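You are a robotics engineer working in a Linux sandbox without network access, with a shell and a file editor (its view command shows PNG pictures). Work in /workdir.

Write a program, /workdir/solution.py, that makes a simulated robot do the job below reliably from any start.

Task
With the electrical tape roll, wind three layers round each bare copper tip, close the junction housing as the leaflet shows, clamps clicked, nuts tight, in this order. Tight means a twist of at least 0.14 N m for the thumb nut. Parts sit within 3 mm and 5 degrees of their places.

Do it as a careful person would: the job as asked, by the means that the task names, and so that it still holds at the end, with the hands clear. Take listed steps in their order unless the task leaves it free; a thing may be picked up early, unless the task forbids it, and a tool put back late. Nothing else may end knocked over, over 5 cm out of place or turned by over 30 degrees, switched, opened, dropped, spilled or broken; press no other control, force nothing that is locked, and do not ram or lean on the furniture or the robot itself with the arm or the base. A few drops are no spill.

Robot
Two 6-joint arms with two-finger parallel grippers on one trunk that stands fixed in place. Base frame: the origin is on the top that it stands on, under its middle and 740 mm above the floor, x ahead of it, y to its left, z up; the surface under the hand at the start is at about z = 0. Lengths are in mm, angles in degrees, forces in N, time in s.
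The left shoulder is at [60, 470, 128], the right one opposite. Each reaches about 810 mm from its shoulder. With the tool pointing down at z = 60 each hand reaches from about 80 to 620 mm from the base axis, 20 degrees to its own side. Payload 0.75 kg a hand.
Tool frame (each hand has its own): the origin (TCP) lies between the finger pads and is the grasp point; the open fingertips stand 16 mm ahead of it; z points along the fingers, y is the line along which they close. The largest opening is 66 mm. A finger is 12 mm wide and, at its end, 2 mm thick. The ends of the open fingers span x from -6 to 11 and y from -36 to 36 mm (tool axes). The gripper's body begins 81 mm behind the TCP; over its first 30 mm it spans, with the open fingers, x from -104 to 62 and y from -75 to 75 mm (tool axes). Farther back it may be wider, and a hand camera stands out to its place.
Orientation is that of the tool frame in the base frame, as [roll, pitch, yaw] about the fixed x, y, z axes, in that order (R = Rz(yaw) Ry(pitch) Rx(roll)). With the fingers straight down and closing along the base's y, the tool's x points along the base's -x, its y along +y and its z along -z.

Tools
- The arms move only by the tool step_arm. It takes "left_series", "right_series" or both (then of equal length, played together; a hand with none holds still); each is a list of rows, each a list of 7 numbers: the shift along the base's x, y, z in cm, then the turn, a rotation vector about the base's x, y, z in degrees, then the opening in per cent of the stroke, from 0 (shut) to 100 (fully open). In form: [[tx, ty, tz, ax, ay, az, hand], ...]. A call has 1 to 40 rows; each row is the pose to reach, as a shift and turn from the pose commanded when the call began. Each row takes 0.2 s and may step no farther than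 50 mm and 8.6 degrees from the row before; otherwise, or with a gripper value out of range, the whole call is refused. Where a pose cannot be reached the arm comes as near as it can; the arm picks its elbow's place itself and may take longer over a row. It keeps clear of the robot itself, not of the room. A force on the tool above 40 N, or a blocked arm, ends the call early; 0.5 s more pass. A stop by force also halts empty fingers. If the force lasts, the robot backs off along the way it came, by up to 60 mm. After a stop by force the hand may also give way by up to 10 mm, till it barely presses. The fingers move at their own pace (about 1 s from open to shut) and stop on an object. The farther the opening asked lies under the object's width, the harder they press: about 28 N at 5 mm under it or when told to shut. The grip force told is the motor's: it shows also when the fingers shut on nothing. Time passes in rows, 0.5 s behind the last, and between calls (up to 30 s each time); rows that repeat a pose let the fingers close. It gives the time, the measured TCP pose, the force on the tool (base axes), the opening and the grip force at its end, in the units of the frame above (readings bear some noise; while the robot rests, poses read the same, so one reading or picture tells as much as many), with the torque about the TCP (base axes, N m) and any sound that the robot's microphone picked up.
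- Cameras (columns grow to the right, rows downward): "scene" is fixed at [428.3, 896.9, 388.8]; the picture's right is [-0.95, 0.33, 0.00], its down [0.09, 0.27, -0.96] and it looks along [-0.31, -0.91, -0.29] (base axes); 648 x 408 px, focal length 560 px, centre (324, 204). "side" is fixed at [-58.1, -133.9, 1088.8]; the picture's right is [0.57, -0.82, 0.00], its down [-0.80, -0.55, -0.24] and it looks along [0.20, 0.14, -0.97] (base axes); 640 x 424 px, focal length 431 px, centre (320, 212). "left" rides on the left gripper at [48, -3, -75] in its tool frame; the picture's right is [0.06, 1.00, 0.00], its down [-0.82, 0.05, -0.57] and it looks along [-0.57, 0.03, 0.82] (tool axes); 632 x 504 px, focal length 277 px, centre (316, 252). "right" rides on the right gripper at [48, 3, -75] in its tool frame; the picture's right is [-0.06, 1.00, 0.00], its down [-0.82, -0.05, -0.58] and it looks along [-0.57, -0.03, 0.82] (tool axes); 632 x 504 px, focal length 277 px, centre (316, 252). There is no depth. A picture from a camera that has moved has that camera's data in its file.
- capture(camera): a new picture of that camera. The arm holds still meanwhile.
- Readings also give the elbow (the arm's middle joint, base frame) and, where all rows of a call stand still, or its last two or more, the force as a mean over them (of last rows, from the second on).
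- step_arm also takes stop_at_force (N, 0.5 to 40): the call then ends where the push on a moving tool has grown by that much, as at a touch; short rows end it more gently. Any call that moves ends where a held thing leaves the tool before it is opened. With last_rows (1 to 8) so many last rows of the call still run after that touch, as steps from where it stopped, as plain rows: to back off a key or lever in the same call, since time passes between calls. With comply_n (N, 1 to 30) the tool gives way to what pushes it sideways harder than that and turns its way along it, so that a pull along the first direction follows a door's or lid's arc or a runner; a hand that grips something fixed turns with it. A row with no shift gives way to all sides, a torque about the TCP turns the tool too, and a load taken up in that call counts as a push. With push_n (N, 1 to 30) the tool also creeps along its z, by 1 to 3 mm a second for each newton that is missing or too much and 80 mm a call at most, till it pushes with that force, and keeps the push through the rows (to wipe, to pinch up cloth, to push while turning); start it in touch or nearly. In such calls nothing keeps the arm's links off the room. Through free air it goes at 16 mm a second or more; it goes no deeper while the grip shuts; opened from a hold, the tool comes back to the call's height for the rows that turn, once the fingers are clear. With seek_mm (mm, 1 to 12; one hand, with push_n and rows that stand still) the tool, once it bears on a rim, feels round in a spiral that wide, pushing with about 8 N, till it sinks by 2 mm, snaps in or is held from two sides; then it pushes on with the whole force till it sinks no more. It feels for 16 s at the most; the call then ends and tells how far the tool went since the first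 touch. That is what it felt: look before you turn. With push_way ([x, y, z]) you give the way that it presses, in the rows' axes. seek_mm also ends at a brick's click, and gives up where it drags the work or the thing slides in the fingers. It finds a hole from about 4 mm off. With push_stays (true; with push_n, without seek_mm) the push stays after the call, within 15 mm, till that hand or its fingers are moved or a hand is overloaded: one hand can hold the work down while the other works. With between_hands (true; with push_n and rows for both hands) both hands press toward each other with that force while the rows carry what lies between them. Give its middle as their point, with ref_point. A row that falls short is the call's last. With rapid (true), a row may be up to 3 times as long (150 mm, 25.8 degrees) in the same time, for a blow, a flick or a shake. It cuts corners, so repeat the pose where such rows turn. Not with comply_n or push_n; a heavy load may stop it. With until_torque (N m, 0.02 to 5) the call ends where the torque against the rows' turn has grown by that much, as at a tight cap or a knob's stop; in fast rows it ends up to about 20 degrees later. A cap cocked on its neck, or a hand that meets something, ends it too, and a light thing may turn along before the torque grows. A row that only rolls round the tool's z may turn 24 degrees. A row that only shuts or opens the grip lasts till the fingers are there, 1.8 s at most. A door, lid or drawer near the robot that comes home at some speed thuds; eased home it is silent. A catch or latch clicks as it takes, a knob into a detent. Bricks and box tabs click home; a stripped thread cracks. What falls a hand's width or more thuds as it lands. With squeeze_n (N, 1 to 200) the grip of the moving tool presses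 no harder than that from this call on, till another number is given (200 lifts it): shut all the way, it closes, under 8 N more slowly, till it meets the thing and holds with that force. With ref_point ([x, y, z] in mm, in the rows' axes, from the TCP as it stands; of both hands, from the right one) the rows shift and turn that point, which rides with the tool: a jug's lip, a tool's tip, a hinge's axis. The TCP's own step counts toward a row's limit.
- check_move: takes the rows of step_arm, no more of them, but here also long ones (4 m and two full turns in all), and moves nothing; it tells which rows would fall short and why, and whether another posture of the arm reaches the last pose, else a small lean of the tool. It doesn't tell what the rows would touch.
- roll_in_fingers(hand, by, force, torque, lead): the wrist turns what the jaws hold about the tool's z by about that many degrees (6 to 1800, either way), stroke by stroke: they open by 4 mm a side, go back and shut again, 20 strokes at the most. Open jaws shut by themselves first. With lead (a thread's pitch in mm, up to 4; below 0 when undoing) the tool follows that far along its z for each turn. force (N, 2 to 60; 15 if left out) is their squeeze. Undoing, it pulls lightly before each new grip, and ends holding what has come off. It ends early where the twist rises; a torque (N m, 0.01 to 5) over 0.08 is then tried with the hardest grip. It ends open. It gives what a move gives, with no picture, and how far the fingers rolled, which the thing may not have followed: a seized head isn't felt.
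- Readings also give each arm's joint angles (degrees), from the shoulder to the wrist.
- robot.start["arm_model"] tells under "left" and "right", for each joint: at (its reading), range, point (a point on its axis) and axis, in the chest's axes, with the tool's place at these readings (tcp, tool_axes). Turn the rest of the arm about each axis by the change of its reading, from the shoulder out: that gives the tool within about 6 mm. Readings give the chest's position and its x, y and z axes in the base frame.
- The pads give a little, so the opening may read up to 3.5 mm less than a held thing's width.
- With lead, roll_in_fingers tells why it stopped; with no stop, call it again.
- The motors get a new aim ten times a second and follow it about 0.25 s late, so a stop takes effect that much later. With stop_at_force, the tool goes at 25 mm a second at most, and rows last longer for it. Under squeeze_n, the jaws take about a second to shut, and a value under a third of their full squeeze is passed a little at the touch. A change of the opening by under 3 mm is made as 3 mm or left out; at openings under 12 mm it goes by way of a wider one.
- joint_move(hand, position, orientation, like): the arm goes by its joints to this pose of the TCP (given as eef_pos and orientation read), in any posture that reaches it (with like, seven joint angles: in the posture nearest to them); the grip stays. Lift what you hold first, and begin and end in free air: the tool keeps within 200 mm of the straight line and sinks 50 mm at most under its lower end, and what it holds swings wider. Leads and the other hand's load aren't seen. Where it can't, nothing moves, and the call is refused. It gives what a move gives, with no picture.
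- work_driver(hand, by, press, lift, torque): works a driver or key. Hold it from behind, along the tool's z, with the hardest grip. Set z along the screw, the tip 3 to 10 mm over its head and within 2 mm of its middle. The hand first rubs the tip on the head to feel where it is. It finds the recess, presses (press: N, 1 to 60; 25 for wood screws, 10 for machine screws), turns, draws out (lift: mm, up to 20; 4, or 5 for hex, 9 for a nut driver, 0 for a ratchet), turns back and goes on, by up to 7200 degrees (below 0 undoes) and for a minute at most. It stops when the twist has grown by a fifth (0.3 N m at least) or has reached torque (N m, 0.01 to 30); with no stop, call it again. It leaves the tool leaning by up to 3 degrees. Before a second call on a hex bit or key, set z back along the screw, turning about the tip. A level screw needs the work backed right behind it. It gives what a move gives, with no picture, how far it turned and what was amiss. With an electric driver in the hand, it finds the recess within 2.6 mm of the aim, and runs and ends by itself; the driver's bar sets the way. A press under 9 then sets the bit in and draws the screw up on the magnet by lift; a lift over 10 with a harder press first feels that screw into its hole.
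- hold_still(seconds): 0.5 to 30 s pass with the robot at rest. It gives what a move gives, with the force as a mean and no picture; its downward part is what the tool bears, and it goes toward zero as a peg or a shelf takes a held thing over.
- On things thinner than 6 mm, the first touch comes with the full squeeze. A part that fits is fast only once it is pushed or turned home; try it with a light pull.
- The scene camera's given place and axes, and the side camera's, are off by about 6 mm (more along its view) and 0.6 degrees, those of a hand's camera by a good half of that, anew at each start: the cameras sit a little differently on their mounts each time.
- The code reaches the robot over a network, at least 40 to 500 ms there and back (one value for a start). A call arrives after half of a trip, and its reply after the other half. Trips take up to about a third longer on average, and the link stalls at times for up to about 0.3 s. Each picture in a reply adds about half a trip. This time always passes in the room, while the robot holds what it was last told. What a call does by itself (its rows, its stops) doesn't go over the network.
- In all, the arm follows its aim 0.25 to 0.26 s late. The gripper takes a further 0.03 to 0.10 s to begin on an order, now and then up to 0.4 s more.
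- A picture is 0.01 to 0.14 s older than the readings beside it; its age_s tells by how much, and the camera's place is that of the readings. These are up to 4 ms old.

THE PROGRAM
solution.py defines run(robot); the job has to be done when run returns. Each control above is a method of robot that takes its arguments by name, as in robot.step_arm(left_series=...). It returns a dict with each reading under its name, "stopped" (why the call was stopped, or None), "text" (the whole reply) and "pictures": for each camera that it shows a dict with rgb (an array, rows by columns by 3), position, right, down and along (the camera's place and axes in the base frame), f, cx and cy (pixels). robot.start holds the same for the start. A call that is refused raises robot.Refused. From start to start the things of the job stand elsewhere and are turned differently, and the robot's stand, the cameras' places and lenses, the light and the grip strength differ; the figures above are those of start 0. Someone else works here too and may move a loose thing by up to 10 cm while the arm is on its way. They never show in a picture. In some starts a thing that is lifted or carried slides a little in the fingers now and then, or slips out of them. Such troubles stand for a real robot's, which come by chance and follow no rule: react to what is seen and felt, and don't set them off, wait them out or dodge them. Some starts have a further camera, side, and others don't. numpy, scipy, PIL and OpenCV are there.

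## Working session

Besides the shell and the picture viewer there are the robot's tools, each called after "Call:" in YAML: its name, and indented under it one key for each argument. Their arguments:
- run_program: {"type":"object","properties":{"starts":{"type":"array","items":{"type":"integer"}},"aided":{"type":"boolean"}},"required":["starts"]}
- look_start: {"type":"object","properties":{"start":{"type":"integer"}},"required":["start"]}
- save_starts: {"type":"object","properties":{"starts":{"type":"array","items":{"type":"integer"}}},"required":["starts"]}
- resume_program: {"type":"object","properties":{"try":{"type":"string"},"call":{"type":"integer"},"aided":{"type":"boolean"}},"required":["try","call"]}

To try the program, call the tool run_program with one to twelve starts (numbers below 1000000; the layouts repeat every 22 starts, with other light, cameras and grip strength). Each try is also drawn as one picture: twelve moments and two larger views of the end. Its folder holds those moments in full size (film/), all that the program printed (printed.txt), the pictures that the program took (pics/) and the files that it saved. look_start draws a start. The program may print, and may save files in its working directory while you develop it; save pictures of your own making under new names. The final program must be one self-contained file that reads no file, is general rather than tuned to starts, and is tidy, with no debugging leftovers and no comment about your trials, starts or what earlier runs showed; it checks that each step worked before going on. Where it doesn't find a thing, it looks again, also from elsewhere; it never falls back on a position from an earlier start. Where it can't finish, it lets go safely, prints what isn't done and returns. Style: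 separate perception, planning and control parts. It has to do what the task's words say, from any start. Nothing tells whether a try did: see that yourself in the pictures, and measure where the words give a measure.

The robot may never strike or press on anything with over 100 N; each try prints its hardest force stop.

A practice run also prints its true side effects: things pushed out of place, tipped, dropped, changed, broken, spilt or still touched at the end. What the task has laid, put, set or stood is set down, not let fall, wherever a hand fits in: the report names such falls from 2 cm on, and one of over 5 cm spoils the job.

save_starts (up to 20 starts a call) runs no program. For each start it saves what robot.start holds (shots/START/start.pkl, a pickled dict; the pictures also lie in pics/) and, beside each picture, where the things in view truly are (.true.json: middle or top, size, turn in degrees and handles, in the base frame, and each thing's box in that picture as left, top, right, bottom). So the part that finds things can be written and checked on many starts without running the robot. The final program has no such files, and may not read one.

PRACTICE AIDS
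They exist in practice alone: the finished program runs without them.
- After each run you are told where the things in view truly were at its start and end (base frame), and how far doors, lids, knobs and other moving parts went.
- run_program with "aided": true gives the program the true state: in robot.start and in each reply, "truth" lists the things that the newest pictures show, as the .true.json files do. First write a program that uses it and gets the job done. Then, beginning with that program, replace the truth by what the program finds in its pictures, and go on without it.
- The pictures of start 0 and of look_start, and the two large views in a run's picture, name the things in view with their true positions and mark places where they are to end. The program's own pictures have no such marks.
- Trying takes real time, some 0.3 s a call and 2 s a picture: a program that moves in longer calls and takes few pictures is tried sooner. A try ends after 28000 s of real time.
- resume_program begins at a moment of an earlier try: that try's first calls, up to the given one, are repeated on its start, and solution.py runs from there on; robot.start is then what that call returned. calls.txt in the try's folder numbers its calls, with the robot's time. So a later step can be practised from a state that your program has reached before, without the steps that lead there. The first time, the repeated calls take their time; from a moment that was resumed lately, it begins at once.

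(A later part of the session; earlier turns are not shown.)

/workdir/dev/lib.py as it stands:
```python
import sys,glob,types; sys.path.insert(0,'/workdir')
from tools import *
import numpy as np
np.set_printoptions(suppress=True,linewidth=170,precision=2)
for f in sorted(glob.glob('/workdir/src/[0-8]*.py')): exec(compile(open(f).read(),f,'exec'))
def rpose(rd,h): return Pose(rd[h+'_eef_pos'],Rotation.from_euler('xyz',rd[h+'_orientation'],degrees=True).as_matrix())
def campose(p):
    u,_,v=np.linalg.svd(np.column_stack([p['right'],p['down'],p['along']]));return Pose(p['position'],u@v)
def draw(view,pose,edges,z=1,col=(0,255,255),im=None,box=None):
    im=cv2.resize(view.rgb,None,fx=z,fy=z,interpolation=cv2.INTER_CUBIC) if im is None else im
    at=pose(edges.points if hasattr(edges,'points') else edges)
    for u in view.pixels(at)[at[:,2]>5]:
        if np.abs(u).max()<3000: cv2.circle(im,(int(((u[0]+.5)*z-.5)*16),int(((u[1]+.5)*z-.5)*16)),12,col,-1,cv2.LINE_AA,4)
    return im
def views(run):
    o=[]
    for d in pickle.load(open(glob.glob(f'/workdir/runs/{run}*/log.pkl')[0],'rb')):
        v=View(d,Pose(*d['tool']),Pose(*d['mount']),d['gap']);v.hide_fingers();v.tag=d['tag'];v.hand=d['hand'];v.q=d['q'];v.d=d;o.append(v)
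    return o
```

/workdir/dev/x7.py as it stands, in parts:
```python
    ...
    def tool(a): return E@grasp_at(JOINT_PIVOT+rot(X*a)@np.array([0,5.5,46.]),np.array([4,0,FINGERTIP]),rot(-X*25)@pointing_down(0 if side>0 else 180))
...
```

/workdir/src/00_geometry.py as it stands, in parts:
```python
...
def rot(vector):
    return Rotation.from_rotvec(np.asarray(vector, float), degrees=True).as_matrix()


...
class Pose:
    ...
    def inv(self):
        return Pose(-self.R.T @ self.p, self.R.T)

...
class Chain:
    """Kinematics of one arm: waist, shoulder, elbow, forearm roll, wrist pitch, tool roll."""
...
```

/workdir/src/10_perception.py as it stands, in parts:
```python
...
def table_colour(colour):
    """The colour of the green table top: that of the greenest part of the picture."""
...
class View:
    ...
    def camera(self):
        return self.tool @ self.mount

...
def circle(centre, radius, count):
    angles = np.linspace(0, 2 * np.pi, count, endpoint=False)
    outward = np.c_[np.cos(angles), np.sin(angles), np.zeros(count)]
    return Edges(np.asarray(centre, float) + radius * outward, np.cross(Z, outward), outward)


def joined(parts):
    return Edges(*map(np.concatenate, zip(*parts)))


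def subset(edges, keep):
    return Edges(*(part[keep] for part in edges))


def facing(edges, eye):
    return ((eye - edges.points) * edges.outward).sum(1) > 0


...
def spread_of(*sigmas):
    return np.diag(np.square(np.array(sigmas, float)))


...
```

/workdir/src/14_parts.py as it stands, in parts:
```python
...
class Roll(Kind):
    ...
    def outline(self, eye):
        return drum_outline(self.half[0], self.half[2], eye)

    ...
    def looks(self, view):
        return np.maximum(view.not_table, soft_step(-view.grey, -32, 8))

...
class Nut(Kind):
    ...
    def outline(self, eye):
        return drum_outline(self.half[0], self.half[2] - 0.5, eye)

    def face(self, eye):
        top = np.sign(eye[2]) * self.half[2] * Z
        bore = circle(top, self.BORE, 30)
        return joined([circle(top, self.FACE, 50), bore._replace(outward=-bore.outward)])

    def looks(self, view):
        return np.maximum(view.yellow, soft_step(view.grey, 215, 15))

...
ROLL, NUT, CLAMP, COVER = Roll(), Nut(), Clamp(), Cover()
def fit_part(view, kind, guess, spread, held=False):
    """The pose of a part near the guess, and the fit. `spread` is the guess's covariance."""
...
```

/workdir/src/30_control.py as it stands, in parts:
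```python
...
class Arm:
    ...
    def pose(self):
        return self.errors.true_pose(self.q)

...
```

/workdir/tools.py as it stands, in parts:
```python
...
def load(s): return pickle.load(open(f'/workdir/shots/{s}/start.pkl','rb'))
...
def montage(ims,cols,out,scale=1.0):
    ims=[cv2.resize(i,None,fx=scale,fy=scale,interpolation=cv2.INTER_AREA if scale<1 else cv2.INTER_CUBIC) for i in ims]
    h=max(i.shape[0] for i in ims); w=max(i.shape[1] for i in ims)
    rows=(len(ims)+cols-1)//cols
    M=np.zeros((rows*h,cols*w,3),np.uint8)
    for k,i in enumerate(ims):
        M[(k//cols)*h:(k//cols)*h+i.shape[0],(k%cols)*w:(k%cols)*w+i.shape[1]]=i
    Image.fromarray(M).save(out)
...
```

```bash
cd /workdir; sed -n '83,105p;252,274p' runs/012_start24/trace.txt | cut -c1-200;  grep -n '' runs/012_start24/trace.txt | tail -32 | cut -c1-250; cat > /tmp/a.py <<'E'
exec(open('/workdir/dev/lib.py').read())
V=views('012')
ims=[]
for i in (47,48,49,68,69,70):
    v=V[i];im=cv2.resize(v.rgb,None,fx=3,fy=3,interpolation=cv2.INTER_CUBIC)
    for n,p,R in v.d['parts'][:1]:
        P=Pose(p,R);draw(v,P,NUT.face(P.inv().p),3,im=im)
    ims.append(im[330:900,660:1230])
montage(ims,3,'/tmp/m.png',1)
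S=pickle.load(open('runs/012_start24/sends.pkl','rb'))
for n,t,q0,a0,A,q1,F,M,J in S:
    c=Chain(1 if n=='left' else -1)
    if 234<t<265 or 299<t<330: print(n[0],'%.0f'%t,len(A),'aim',c.pose(A[-1]).p.round(1),'at',c.pose(q1).p.round(1),'lead',A[-1]-q1,F,M)
E
python /tmp/a.py
```

```text
clock: 254.4
left_eef_pos: [211.8, 395.5, 250.3]
left_orientation: [176.3, 1.8, 91.2]
left_ft_force: [0.4, -0.2, -3.4]
left_mean force: [-0.3, -0.93, -3.05]
left_moment: [-0.05, -0.05, 0.07]
left_finger_gap: 53.6
left_grip_force: 0.0
left_joint angles: [26.4, -38.7, 0.0, 119.0, -0.2, 95.5, -62.4]
left_elbow: [-65.9, 533.2, 398.8]
right_eef_pos: [177.4, 18.0, 36.5]
right_orientation: [-179.5, 3.3, -87.8]
right_ft_force: [2.0, 16.2, 5.7]
right_mean force: [1.17, -0.02, 9.31]
right_moment: [-0.06, -0.08, -0.3]
right_finger_gap: 39.7
right_grip_force: 23.7
right_joint angles: [76.3, 32.7, 0.0, 79.3, 0.4, 64.7, -16.1]
right_elbow: [110.2, -264.0, 347.9]
right joints allow a turn about the tool's z of: [190.0, -150.0]
the right tool went since the first touch: [-0.5, -0.7, 0.2]
chest position: [0.0, -0.0, 128.0]
chest axes: [[1.0, 0.0, 0.0], [0.0, 1.0, 0.0], [0.0, 0.0, 1.0]] []
clock: 575.0
left_eef_pos: [211.5, 393.9, 252.3]
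left_orientation: [176.6, 2.2, 90.5]
left_ft_force: [-0.9, 0.1, -0.1]
left_mean force: [-0.07, 0.01, 0.25]
left_moment: [-0.01, 0.04, 0.02]
left_finger_gap: 45.2
left_grip_force: 0.0
left_joint angles: [26.2, -38.4, 0.0, 118.6, 0.4, 95.9, -63.2]
left_elbow: [-65.0, 532.0, 399.9]
right_eef_pos: [178.6, -156.5, 65.9]
right_orientation: [-177.5, 0.5, 71.1]
right_ft_force: [-3.9, 0.8, 2.0]
right_mean force: [-3.54, 0.06, 2.12]
right_moment: [0.01, -0.13, -0.05]
right_finger_gap: 65.0
right_grip_force: 0.0
right_joint angles: [67.8, 4.3, 0.0, 117.3, 2.8, 59.0, 175.2]
right_elbow: [91.3, -393.8, 423.0]
chest position: [0.0, -0.0, 128.0]
chest axes: [[1.0, 0.0, 0.0], [0.0, 1.0, 0.0], [0.0, 0.0, 1.0]]
fingers rolled: 215.0
strokes: 4
344:on [ 0.3 -0.2  0.4  0.4 -0.5 -0.4] [ 174.8 -206.5   36.5] F [-1.2 -1.3  2. ] M [0.04 0.01 0.04] gap 39.7
345:clock: 806.3
346:left_eef_pos: [209.0, 394.0, 247.6]
347:left_orientation: [176.7, 2.0, 90.5]
348:left_ft_force: [-0.7, -1.1, 1.1]
349:left_mean force: [-0.07, -0.43, -2.94]
350:left_moment: [0.0, 0.07, 0.02]
351:left_finger_gap: 53.6
352:left_grip_force: 0.1
353:left_joint angles: [26.7, -38.9, 0.0, 119.7, 0.3, 95.4, -62.8]
354:left_elbow: [-67.1, 533.8, 399.0]
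355:right_eef_pos: [178.4, -206.7, 35.2]
356:right_orientation: [179.5, 2.7, -90.3]
357:right_ft_force: [-1.2, -1.3, 2.0]
358:right_mean force: [-0.87, -1.26, 10.52]
359:right_moment: [0.04, 0.01, 0.04]
360:right_finger_gap: 39.7
361:right_grip_force: 24.3
362:right_joint angles: [64.7, -1.3, 0.0, 131.7, 2.1, 47.4, -26.4]
363:right_elbow: [83.1, -421.9, 429.0]
364:right joints allow a turn about the tool's z of: [200.0, -150.0]
365:the right tool went since the first touch: [1.6, 1.0, -11.2]
366:chest position: [0.0, -0.0, 128.0]
367:chest axes: [[1.0, 0.0, 0.0], [0.0, 1.0, 0.0], [0.0, 0.0, 1.0]]
368:heard: snap
369:stopped in row 15 (right hand): it sank and bears again, or is held from two sides; the commanded pose is now the measured one ['snap']
370:after rest [ 174.8 -206.5   36.5] F [-0.3 -0.8  1.9] M [0.   0.07 0.01] gap 39.7
371:#93 r look_at_held [ 174.8 -206.5   36.5] t 807.5
372:   fit lead clamp held [-0.  -0.3  0.6 -0.2  0.8  0.1] 0.86 123
373:   housing [-0.28  0.23 -0.77 -0.35 -0.05  0.08] 0.64 81
374:#94 r after [ 176.6 -202.2   82.2] t 810.8
375:[([180.0, 12.0, 23.0], 0, 92.0, [13.0, 33.0], None), ([180.0, -212.0, 22.0], 0, 90.0, [12.0, 32.0], None)]
r 234 2 aim [178.5  20.9  61.6] at [179.7  19.3  53.7] lead [ 0.06 -0.97  0.12  0.32 -0.19  0.28] [0.6 1.8 1.8] [ 0.02 -0.06  0.1 ]
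r 235 2 aim [177.6  20.   60.4] at [177.9  18.5  52.6] lead [ 0.04 -0.93  0.07  0.09 -0.15  0.04] [0.3 2.6 1. ] [ 0.   -0.03 -0.04]
r 237 4 aim [176.1  19.9  50.5] at [177.5  17.8  44.1] lead [ 0.33 -0.56 -0.3  -0.34  0.17  0.09] [0.  1.9 3.4] [-0.05  0.04  0.  ]
r 254 15 aim [176.1  19.9  50.5] at [177.4  18.   36.5] lead [ 0.3   0.29 -3.41 -0.29  4.62  2.24] [ 2.  16.2  5.7] [-0.06 -0.08 -0.3 ]
r 256 3 aim [177.4  18.   36.5] at [177.4  18.   36.5] lead [0. 0. 0. 0. 0. 0.] [ 3.2 16.5  5.9] [-0.07 -0.01 -0.32]
r 257 3 aim [178.6  23.1  49.2] at [181.2   7.9  31.4] lead [ 0.7  -1.04 -1.68  0.03 -1.    0.8 ] [ 0.2  0.  -1.8] [ 0.05 -0.02 -0.05]
r 259 7 aim [184.6  13.5  93. ] at [186.8  -2.4  71.3] lead [ 0.65 -1.17 -2.24  0.19 -0.85  0.75] [-0.8 -0.4 -3.2] [ 0.05 -0.08 -0.01]
l 299 5 aim [ 170.  -111.6   99.9] at [ 170.9 -110.    92.4] lead [-0.03 -0.79  0.21 -0.29 -0.53  0.23] [-0.3 -0.3  0.7] [ 0.06  0.05 -0.03]
l 301 4 aim [ 170.7 -112.   100.2] at [ 171.6 -109.9   87. ] lead [-0.13 -1.22 -0.05  0.   -0.29 -0.32] [ 1.6 -3.8  0. ] [ 0.08  0.04 -0.06]
l 319 15 aim [ 170.7 -112.   100.2] at [ 170.1 -108.1   77.4] lead [ 0.13  1.22 -7.06 -0.17  7.83 -1.09] [2.1 2.2 5.8] [-0.29  0.04  0.52]
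l 320 3 aim [ 170.9 -112.7   94.1] at [ 166.3 -106.4   77.1] lead [ 0.31 -1.15 -0.58 -0.05 -1.14 -1.02] [1.4 1.4 2.1] [ 0.01 -0.01 -0.01]
l 322 7 aim [ 170.3 -110.4  144.3] at [ 156.3 -105.   112. ] lead [ 1.08 -2.23 -1.3   0.5  -0.9  -1.45] [ 0.2  0.9 -2.9] [-0.06 -0.01 -0.03]
r 326 3 aim [ 205.4 -400.   253.5] at [ 204.6 -401.1  249.5] lead [ 0.32 -0.14 -0.68 -0.05  0.08  0.38] [-1.1 -0.9 -2.1] [ 0.08  0.02 -0.03]
```

View /tmp/m.png

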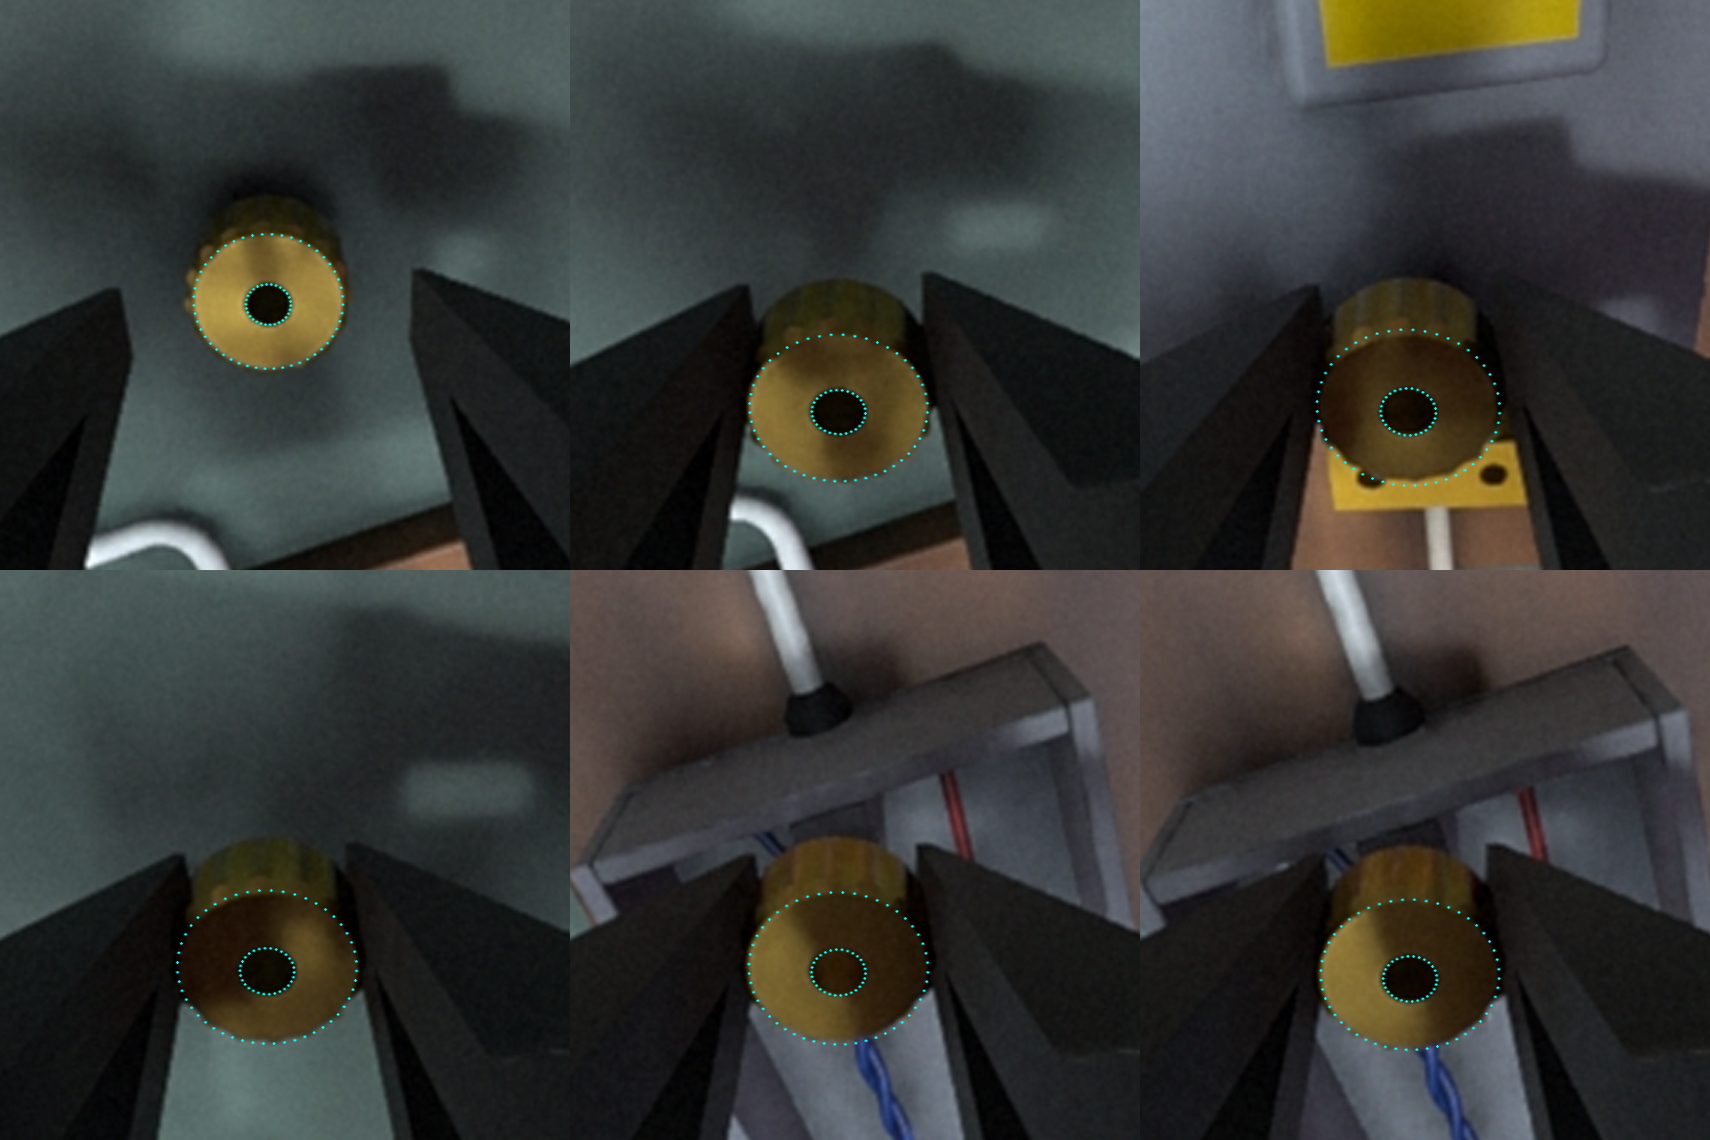

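```bash
cd /workdir; cat > /tmp/a.py <<'E'
exec(open('/workdir/dev/lib.py').read())
V=views('012')
ims=[]
def stages(self,view,reaches,held,scale):
    glow=0.4*np.log(view.colour[...,0]+view.colour[...,1]-view.colour[...,2]*0.9+12)
    return [(self.outline,r,self.looks(view)) for r in reaches]+[(self.face,r,glow) for r in (3,2)]
def brass(view): return np.sqrt(np.maximum(view.colour[...,0]-view.colour[...,2],0)+4)/8
def stages2(self,view,reaches,held,scale):
    b=brass(view)
    both=lambda eye: joined([self.face(eye),subset(circle(-np.sign(eye[2])*7.6*Z,10.7,50),facing(circle(-np.sign(eye[2])*7.6*Z,10.7,50),eye*(1,1,0)*.35))])
    return [(self.outline,r,b) for r in reaches]+[(both,r,b) for r in (3,2)]
for name,st in(('old',Nut.stages),('glow',stages),('brass',stages2)):
  Nut.stages=st;print(name)
  for i in (46,47,48,49,50,66,67,68,69,70):
    v=V[i];n,p,R=v.d['parts'][0];held=v.tag!='track'
    g=v.tool@Pose((0.5,0,11.2),rot(X*180)) if held else v.camera@Pose(p,R)
    P,f=fit_part(v,NUT,g,spread_of(1.5,1.5,1.5,2,2,2),held)
    print(i,(v.tool.inv()@P).p if held else P.p,f.x[3:5],'%.2f'%f.support,f.count,np.sqrt(np.diag(np.linalg.inv(f.information+np.diag([.44]*3+[.25]*3))))[:3])
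    if name=='brass' and held:
        im=cv2.resize(np.dstack([np.clip(brass(v)*170,0,255).astype(np.uint8)]*3),None,fx=3,fy=3,interpolation=cv2.INTER_CUBIC);C=v.camera.inv()@P
        draw(v,C,joined([NUT.face(C.inv().p),NUT.outline(C.inv().p)]),3,im=im);ims.append(im[550:900,780:1130])
montage(ims,3,'/tmp/m.png',1.4)
E
python /tmp/a.py
```

```text
old
46 [ 142.89 -314.85    7.3 ] [-0.13 -0.27] 1.00 80 [0.28 0.4  0.77]
47 [ 142.93 -314.92    7.62] [ 0.09 -0.1 ] 0.99 79 [0.26 0.42 0.67]
48 [-0.87  0.02 10.24] [-0.24  0.56] 0.64 41 [0.41 0.66 0.87]
49 [0.23 0.22 8.04] [2.76 1.06] 0.60 38 [0.24 0.73 0.88]
50 [ 0.5  0.  11.2] [0. 0.] 0.00 0 [1.51 1.51 1.51]
66 [  46.15 -203.14    6.82] [ 0.15 -0.09] 1.00 80 [0.21 0.46 0.78]
67 [  46.35 -202.55    6.69] [ 0.   -0.05] 0.95 76 [0.18 0.47 0.68]
68 [ 0.79 -0.04  9.71] [1.23 0.03] 0.53 31 [0.28 0.76 1.05]
69 [0.58 0.08 9.84] [ 0.66 -0.27] 0.39 23 [0.36 0.72 1.02]
70 [-0.32  0.17  9.92] [ 0.24 -0.17] 0.58 35 [0.34 0.68 0.93]
glow
46 [ 142.66 -315.26    8.77] [ 0.28 -0.91] 0.76 61 [0.29 0.42 0.81]
47 [ 142.74 -315.31    8.66] [ 0.24 -0.37] 0.90 72 [0.27 0.43 0.7 ]
48 [-1.31 -0.13 10.91] [-0.5  -0.22] 0.77 49 [0.33 0.62 0.76]
49 [ 0.5  0.  11.2] [0. 0.] 0.00 0 [1.51 1.51 1.51]
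50 [ 0.5  0.  11.2] [0. 0.] 0.00 0 [1.51 1.51 1.51]
66 [  46.08 -203.73    8.46] [ 0.96 -0.28] 0.62 50 [0.22 0.47 0.8 ]
67 [  46.32 -203.03    7.73] [ 0.19 -0.23] 0.80 64 [0.19 0.49 0.72]
68 [ 0.42 -0.13 10.51] [0.3  0.04] 0.53 31 [0.27 0.73 0.97]
69 [ 0.52  0.14 10.13] [0.5  0.28] 0.51 30 [0.34 0.68 0.94]
70 [-0.54  0.18 10.53] [-0.49  0.18] 0.68 41 [0.32 0.65 0.88]
brass
46 [ 142.64 -314.98    9.09] [ 1.9  -1.15] 0.71 66 [0.18 0.23 0.67]
47 [ 142.96 -314.93    8.58] [ 1.94 -1.4 ] 0.77 72 [0.17 0.24 0.54]
48 [-2.67 -0.31 12.1 ] [ 2.55 -1.93] 0.84 66 [0.18 0.28 0.45]
49 [ 0.5  0.  11.2] [0. 0.] 0.00 0 [1.51 1.51 1.51]
50 [ 0.5  0.  11.2] [0. 0.] 0.00 0 [1.51 1.51 1.51]
66 [  46.06 -203.24    8.53] [ 3.33 -0.06] 0.67 62 [0.17 0.28 0.68]
67 [  46.37 -202.33    7.37] [ 2.57 -0.59] 0.68 64 [0.14 0.28 0.57]
68 [-1.27 -0.18 12.46] [2.71 0.31] 0.81 59 [0.14 0.32 0.5 ]
69 [-1.13 -0.4  12.32] [ 1.37 -0.65] 0.57 43 [0.15 0.27 0.48]
70 [-2.23 -0.16 12.23] [ 2.58 -1.75] 0.81 60 [0.17 0.28 0.49]/tmp/a.py:5: RuntimeWarning: invalid value encountered in log
  glow=0.4*np.log(view.colour[...,0]+view.colour[...,1]-view.colour[...,2]*0.9+12)
```

View /tmp/m.png

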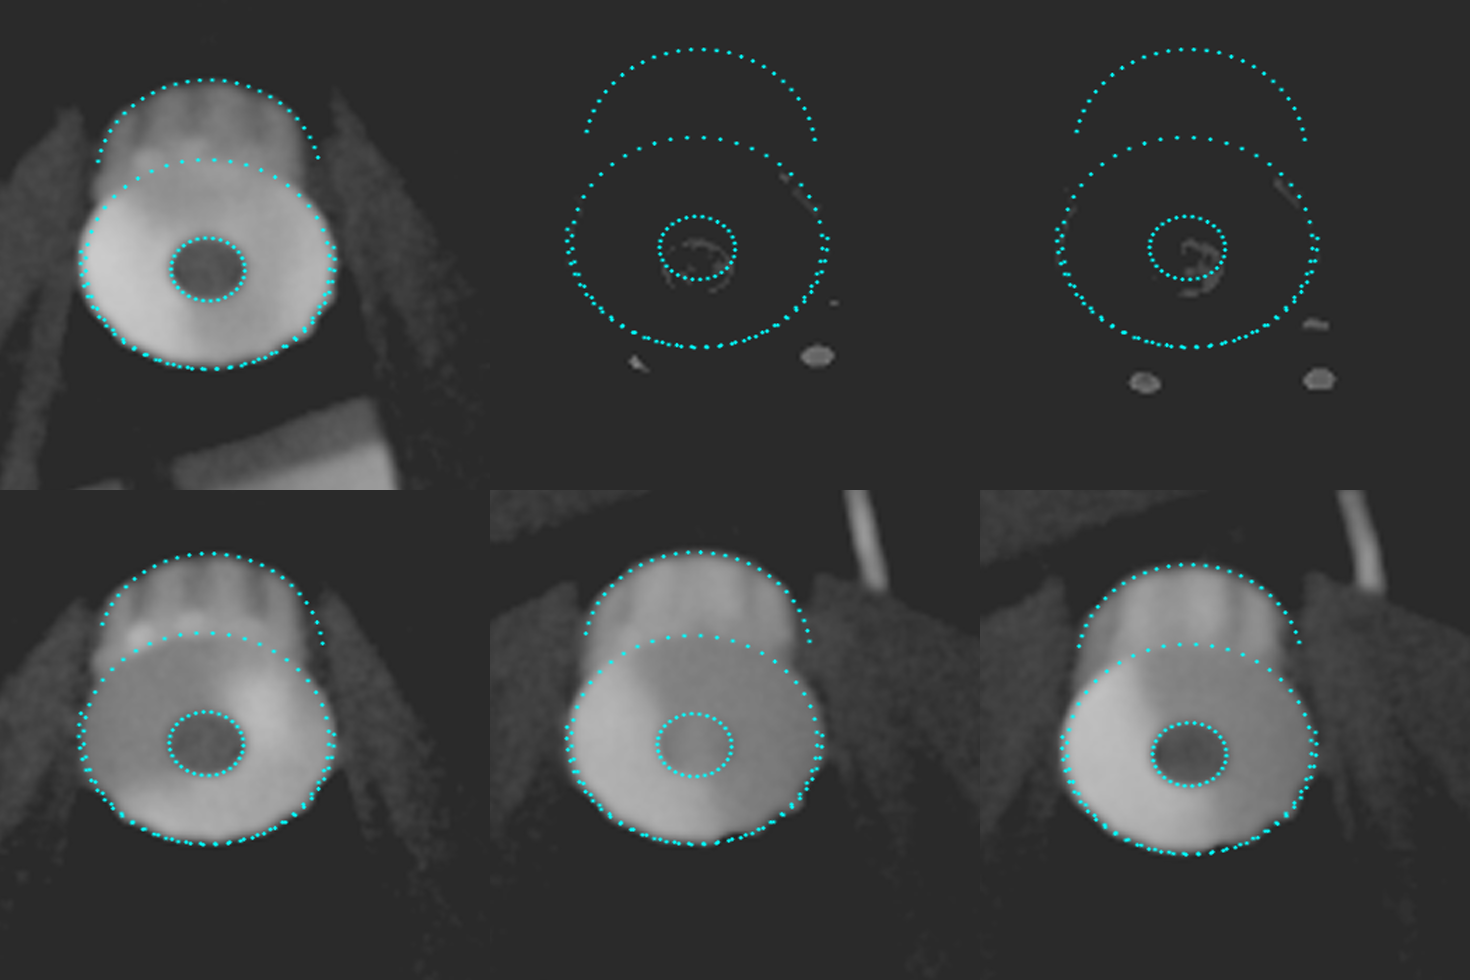

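```bash
cd /workdir; cat > /tmp/a.py <<'E'
exec(open('/workdir/dev/lib.py').read())
for run in('012','009','011'):
  V=views(run)
  for h in('left','right'):
    o=[]
    for i,v in enumerate(V):
        if v.hand!=h: continue
        c=table_colour(cv2.GaussianBlur(v.rgb.astype(np.float32),(0,0),.6))
        o.append('%d:%.0f,%.0f,%.0f'%(i,c[1],100*np.log(c[0]/c[1]),100*np.log(c[2]/c[1])))
    print(run,h,' '.join(o[:48]))
E
python /tmp/a.py
```

```text
012 left 0:115,-18,-5 1:114,-17,-4 2:116,-17,-4 3:127,-18,-5 4:133,-18,-5 5:131,-18,-5 17:118,-19,-6 18:127,-20,-6 19:129,-19,-5 20:131,-19,-5 21:134,-19,-6 22:127,-19,-6 23:114,-19,-5 24:131,-19,-5 28:124,-19,-7 29:119,-19,-6 30:127,-19,-5 31:147,-21,-6 39:135,-21,-6 40:125,-19,-6 41:114,-19,-6 42:121,-20,-6 43:134,-20,-6 44:127,-21,-6 45:138,-20,-6 84:134,-19,-5 85:136,-18,-5 86:137,-18,-6 87:129,-20,-6
012 right 6:124,-20,-3 7:117,-21,-3 8:137,-20,-2 9:140,-20,-3 10:122,-21,-3 11:130,-20,-3 12:131,-21,-3 13:129,-22,-4 14:132,-21,-3 15:129,-21,-3 16:124,-21,-3 25:131,-22,-4 26:132,-22,-4 27:136,-22,-4 32:106,-19,-3 33:114,-19,-3 34:116,-19,-3 35:128,-21,-3 36:124,-21,-3 37:123,-21,-3 38:126,-21,-3 46:123,-19,-3 47:116,-19,-2 48:120,-19,-2 49:147,12,-235 50:160,12,-232 51:131,-21,-4 52:135,-21,-4 53:220,11,-189 54:127,-22,-4 55:144,-22,-4 56:130,-22,-4 57:130,-22,-4 58:137,-22,-4 59:142,-22,-4 60:135,-22,-4 61:129,-22,-4 62:143,-22,-4 63:135,-22,-4 64:146,-22,-4 65:134,-22,-3 66:110,-18,-3 67:103,-18,-2 68:98,-18,-2 69:139,-21,-3 70:141,-21,-3 71:138,-21,-3 72:135,-21,-3
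009 left 0:140,-15,-7 1:126,-15,-7 2:136,-15,-8 3:148,-15,-8 4:123,-16,-8 5:144,-16,-8 17:136,-16,-9 18:133,-18,-9 19:141,-16,-8 20:134,-16,-8 21:140,-16,-8 63:135,-17,-9 64:136,-16,-8 65:133,-17,-9 69:138,-16,-8 70:130,-16,-9 71:124,-16,-8 72:133,-15,-8 98:127,-18,-9 99:134,-17,-10 100:129,-17,-10 101:135,-17,-9 102:134,-17,-9
009 right 6:116,-13,-10 7:113,-14,-10 8:127,-13,-9 9:144,-14,-10 10:138,-14,-10 11:116,-13,-10 12:117,-14,-10 13:151,-15,-10 14:136,-14,-10 15:134,-14,-10 16:150,-14,-10 22:125,-14,-10 23:128,-14,-10 24:121,-14,-10 25:136,-15,-11 26:146,-14,-11 27:129,-15,-10 28:132,-15,-10 29:124,-15,-10 30:134,-14,-11 31:132,-14,-10 32:134,-14,-11 33:130,-14,-10 34:155,-14,-11 35:142,-14,-10 36:146,-14,-10 37:129,-14,-10 38:122,-15,-10 39:134,-14,-10 40:150,-14,-11 41:129,-14,-10 42:134,-14,-11 43:144,-14,-10 44:130,-14,-10 45:134,-14,-11 46:132,-15,-10 47:141,-15,-10 48:143,-14,-10 49:156,-14,-10 50:138,-14,-10 51:138,-14,-10 52:140,-14,-10 53:132,-14,-11 54:142,-14,-10 55:142,-15,-10 56:148,-14,-10 57:128,-13,-10 58:132,-14,-10
011 left 0:103,-10,-15 1:103,-11,-16 2:119,-11,-16 3:126,-12,-16 4:129,-11,-17 5:131,-12,-17 17:119,-11,-17 18:117,-13,-18 19:120,-12,-17 20:122,-12,-17 21:131,-13,-18 23:106,-10,-14 24:106,-11,-16 25:114,-11,-16 26:126,-12,-17 27:120,-12,-17 28:119,-12,-17 36:104,-10,-14 37:106,-11,-15 38:116,-11,-16 39:121,-12,-17 40:124,-12,-17 41:124,-12,-17 68:118,-13,-17 69:114,-11,-16 70:115,-13,-17 74:107,-11,-15 75:110,-10,-15 76:110,-11,-15 77:101,-10,-16
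011 right 6:99,-13,-15 7:120,-13,-15 8:109,-13,-15 9:113,-13,-15 10:119,-13,-15 11:105,-14,-16 12:104,-13,-16 13:111,-15,-17 14:116,-14,-16 15:109,-14,-16 16:112,-14,-16 22:98,-13,-16 29:97,-13,-15 30:109,-13,-15 31:125,-13,-15 32:121,-13,-15 33:118,-13,-16 34:113,-13,-16 35:114,-13,-15 42:99,-13,-15 43:99,-13,-16 44:107,-13,-15 45:113,-13,-15 46:122,-13,-16 47:117,-13,-16 48:104,-13,-15 49:100,-14,-16 50:114,-13,-15 51:104,-15,-16 52:109,-14,-16 53:123,-14,-16 54:110,-14,-16 55:115,-14,-16 56:110,-14,-16 57:115,-14,-16 58:123,-14,-16 59:116,-14,-16 60:113,-14,-16 61:116,-14,-16 62:115,-14,-16 63:118,-15,-16 64:114,-14,-16 65:109,-14,-16 66:114,-14,-16 67:106,-14,-15 71:117,-15,-17 72:121,-15,-16 73:113,-15,-17
```

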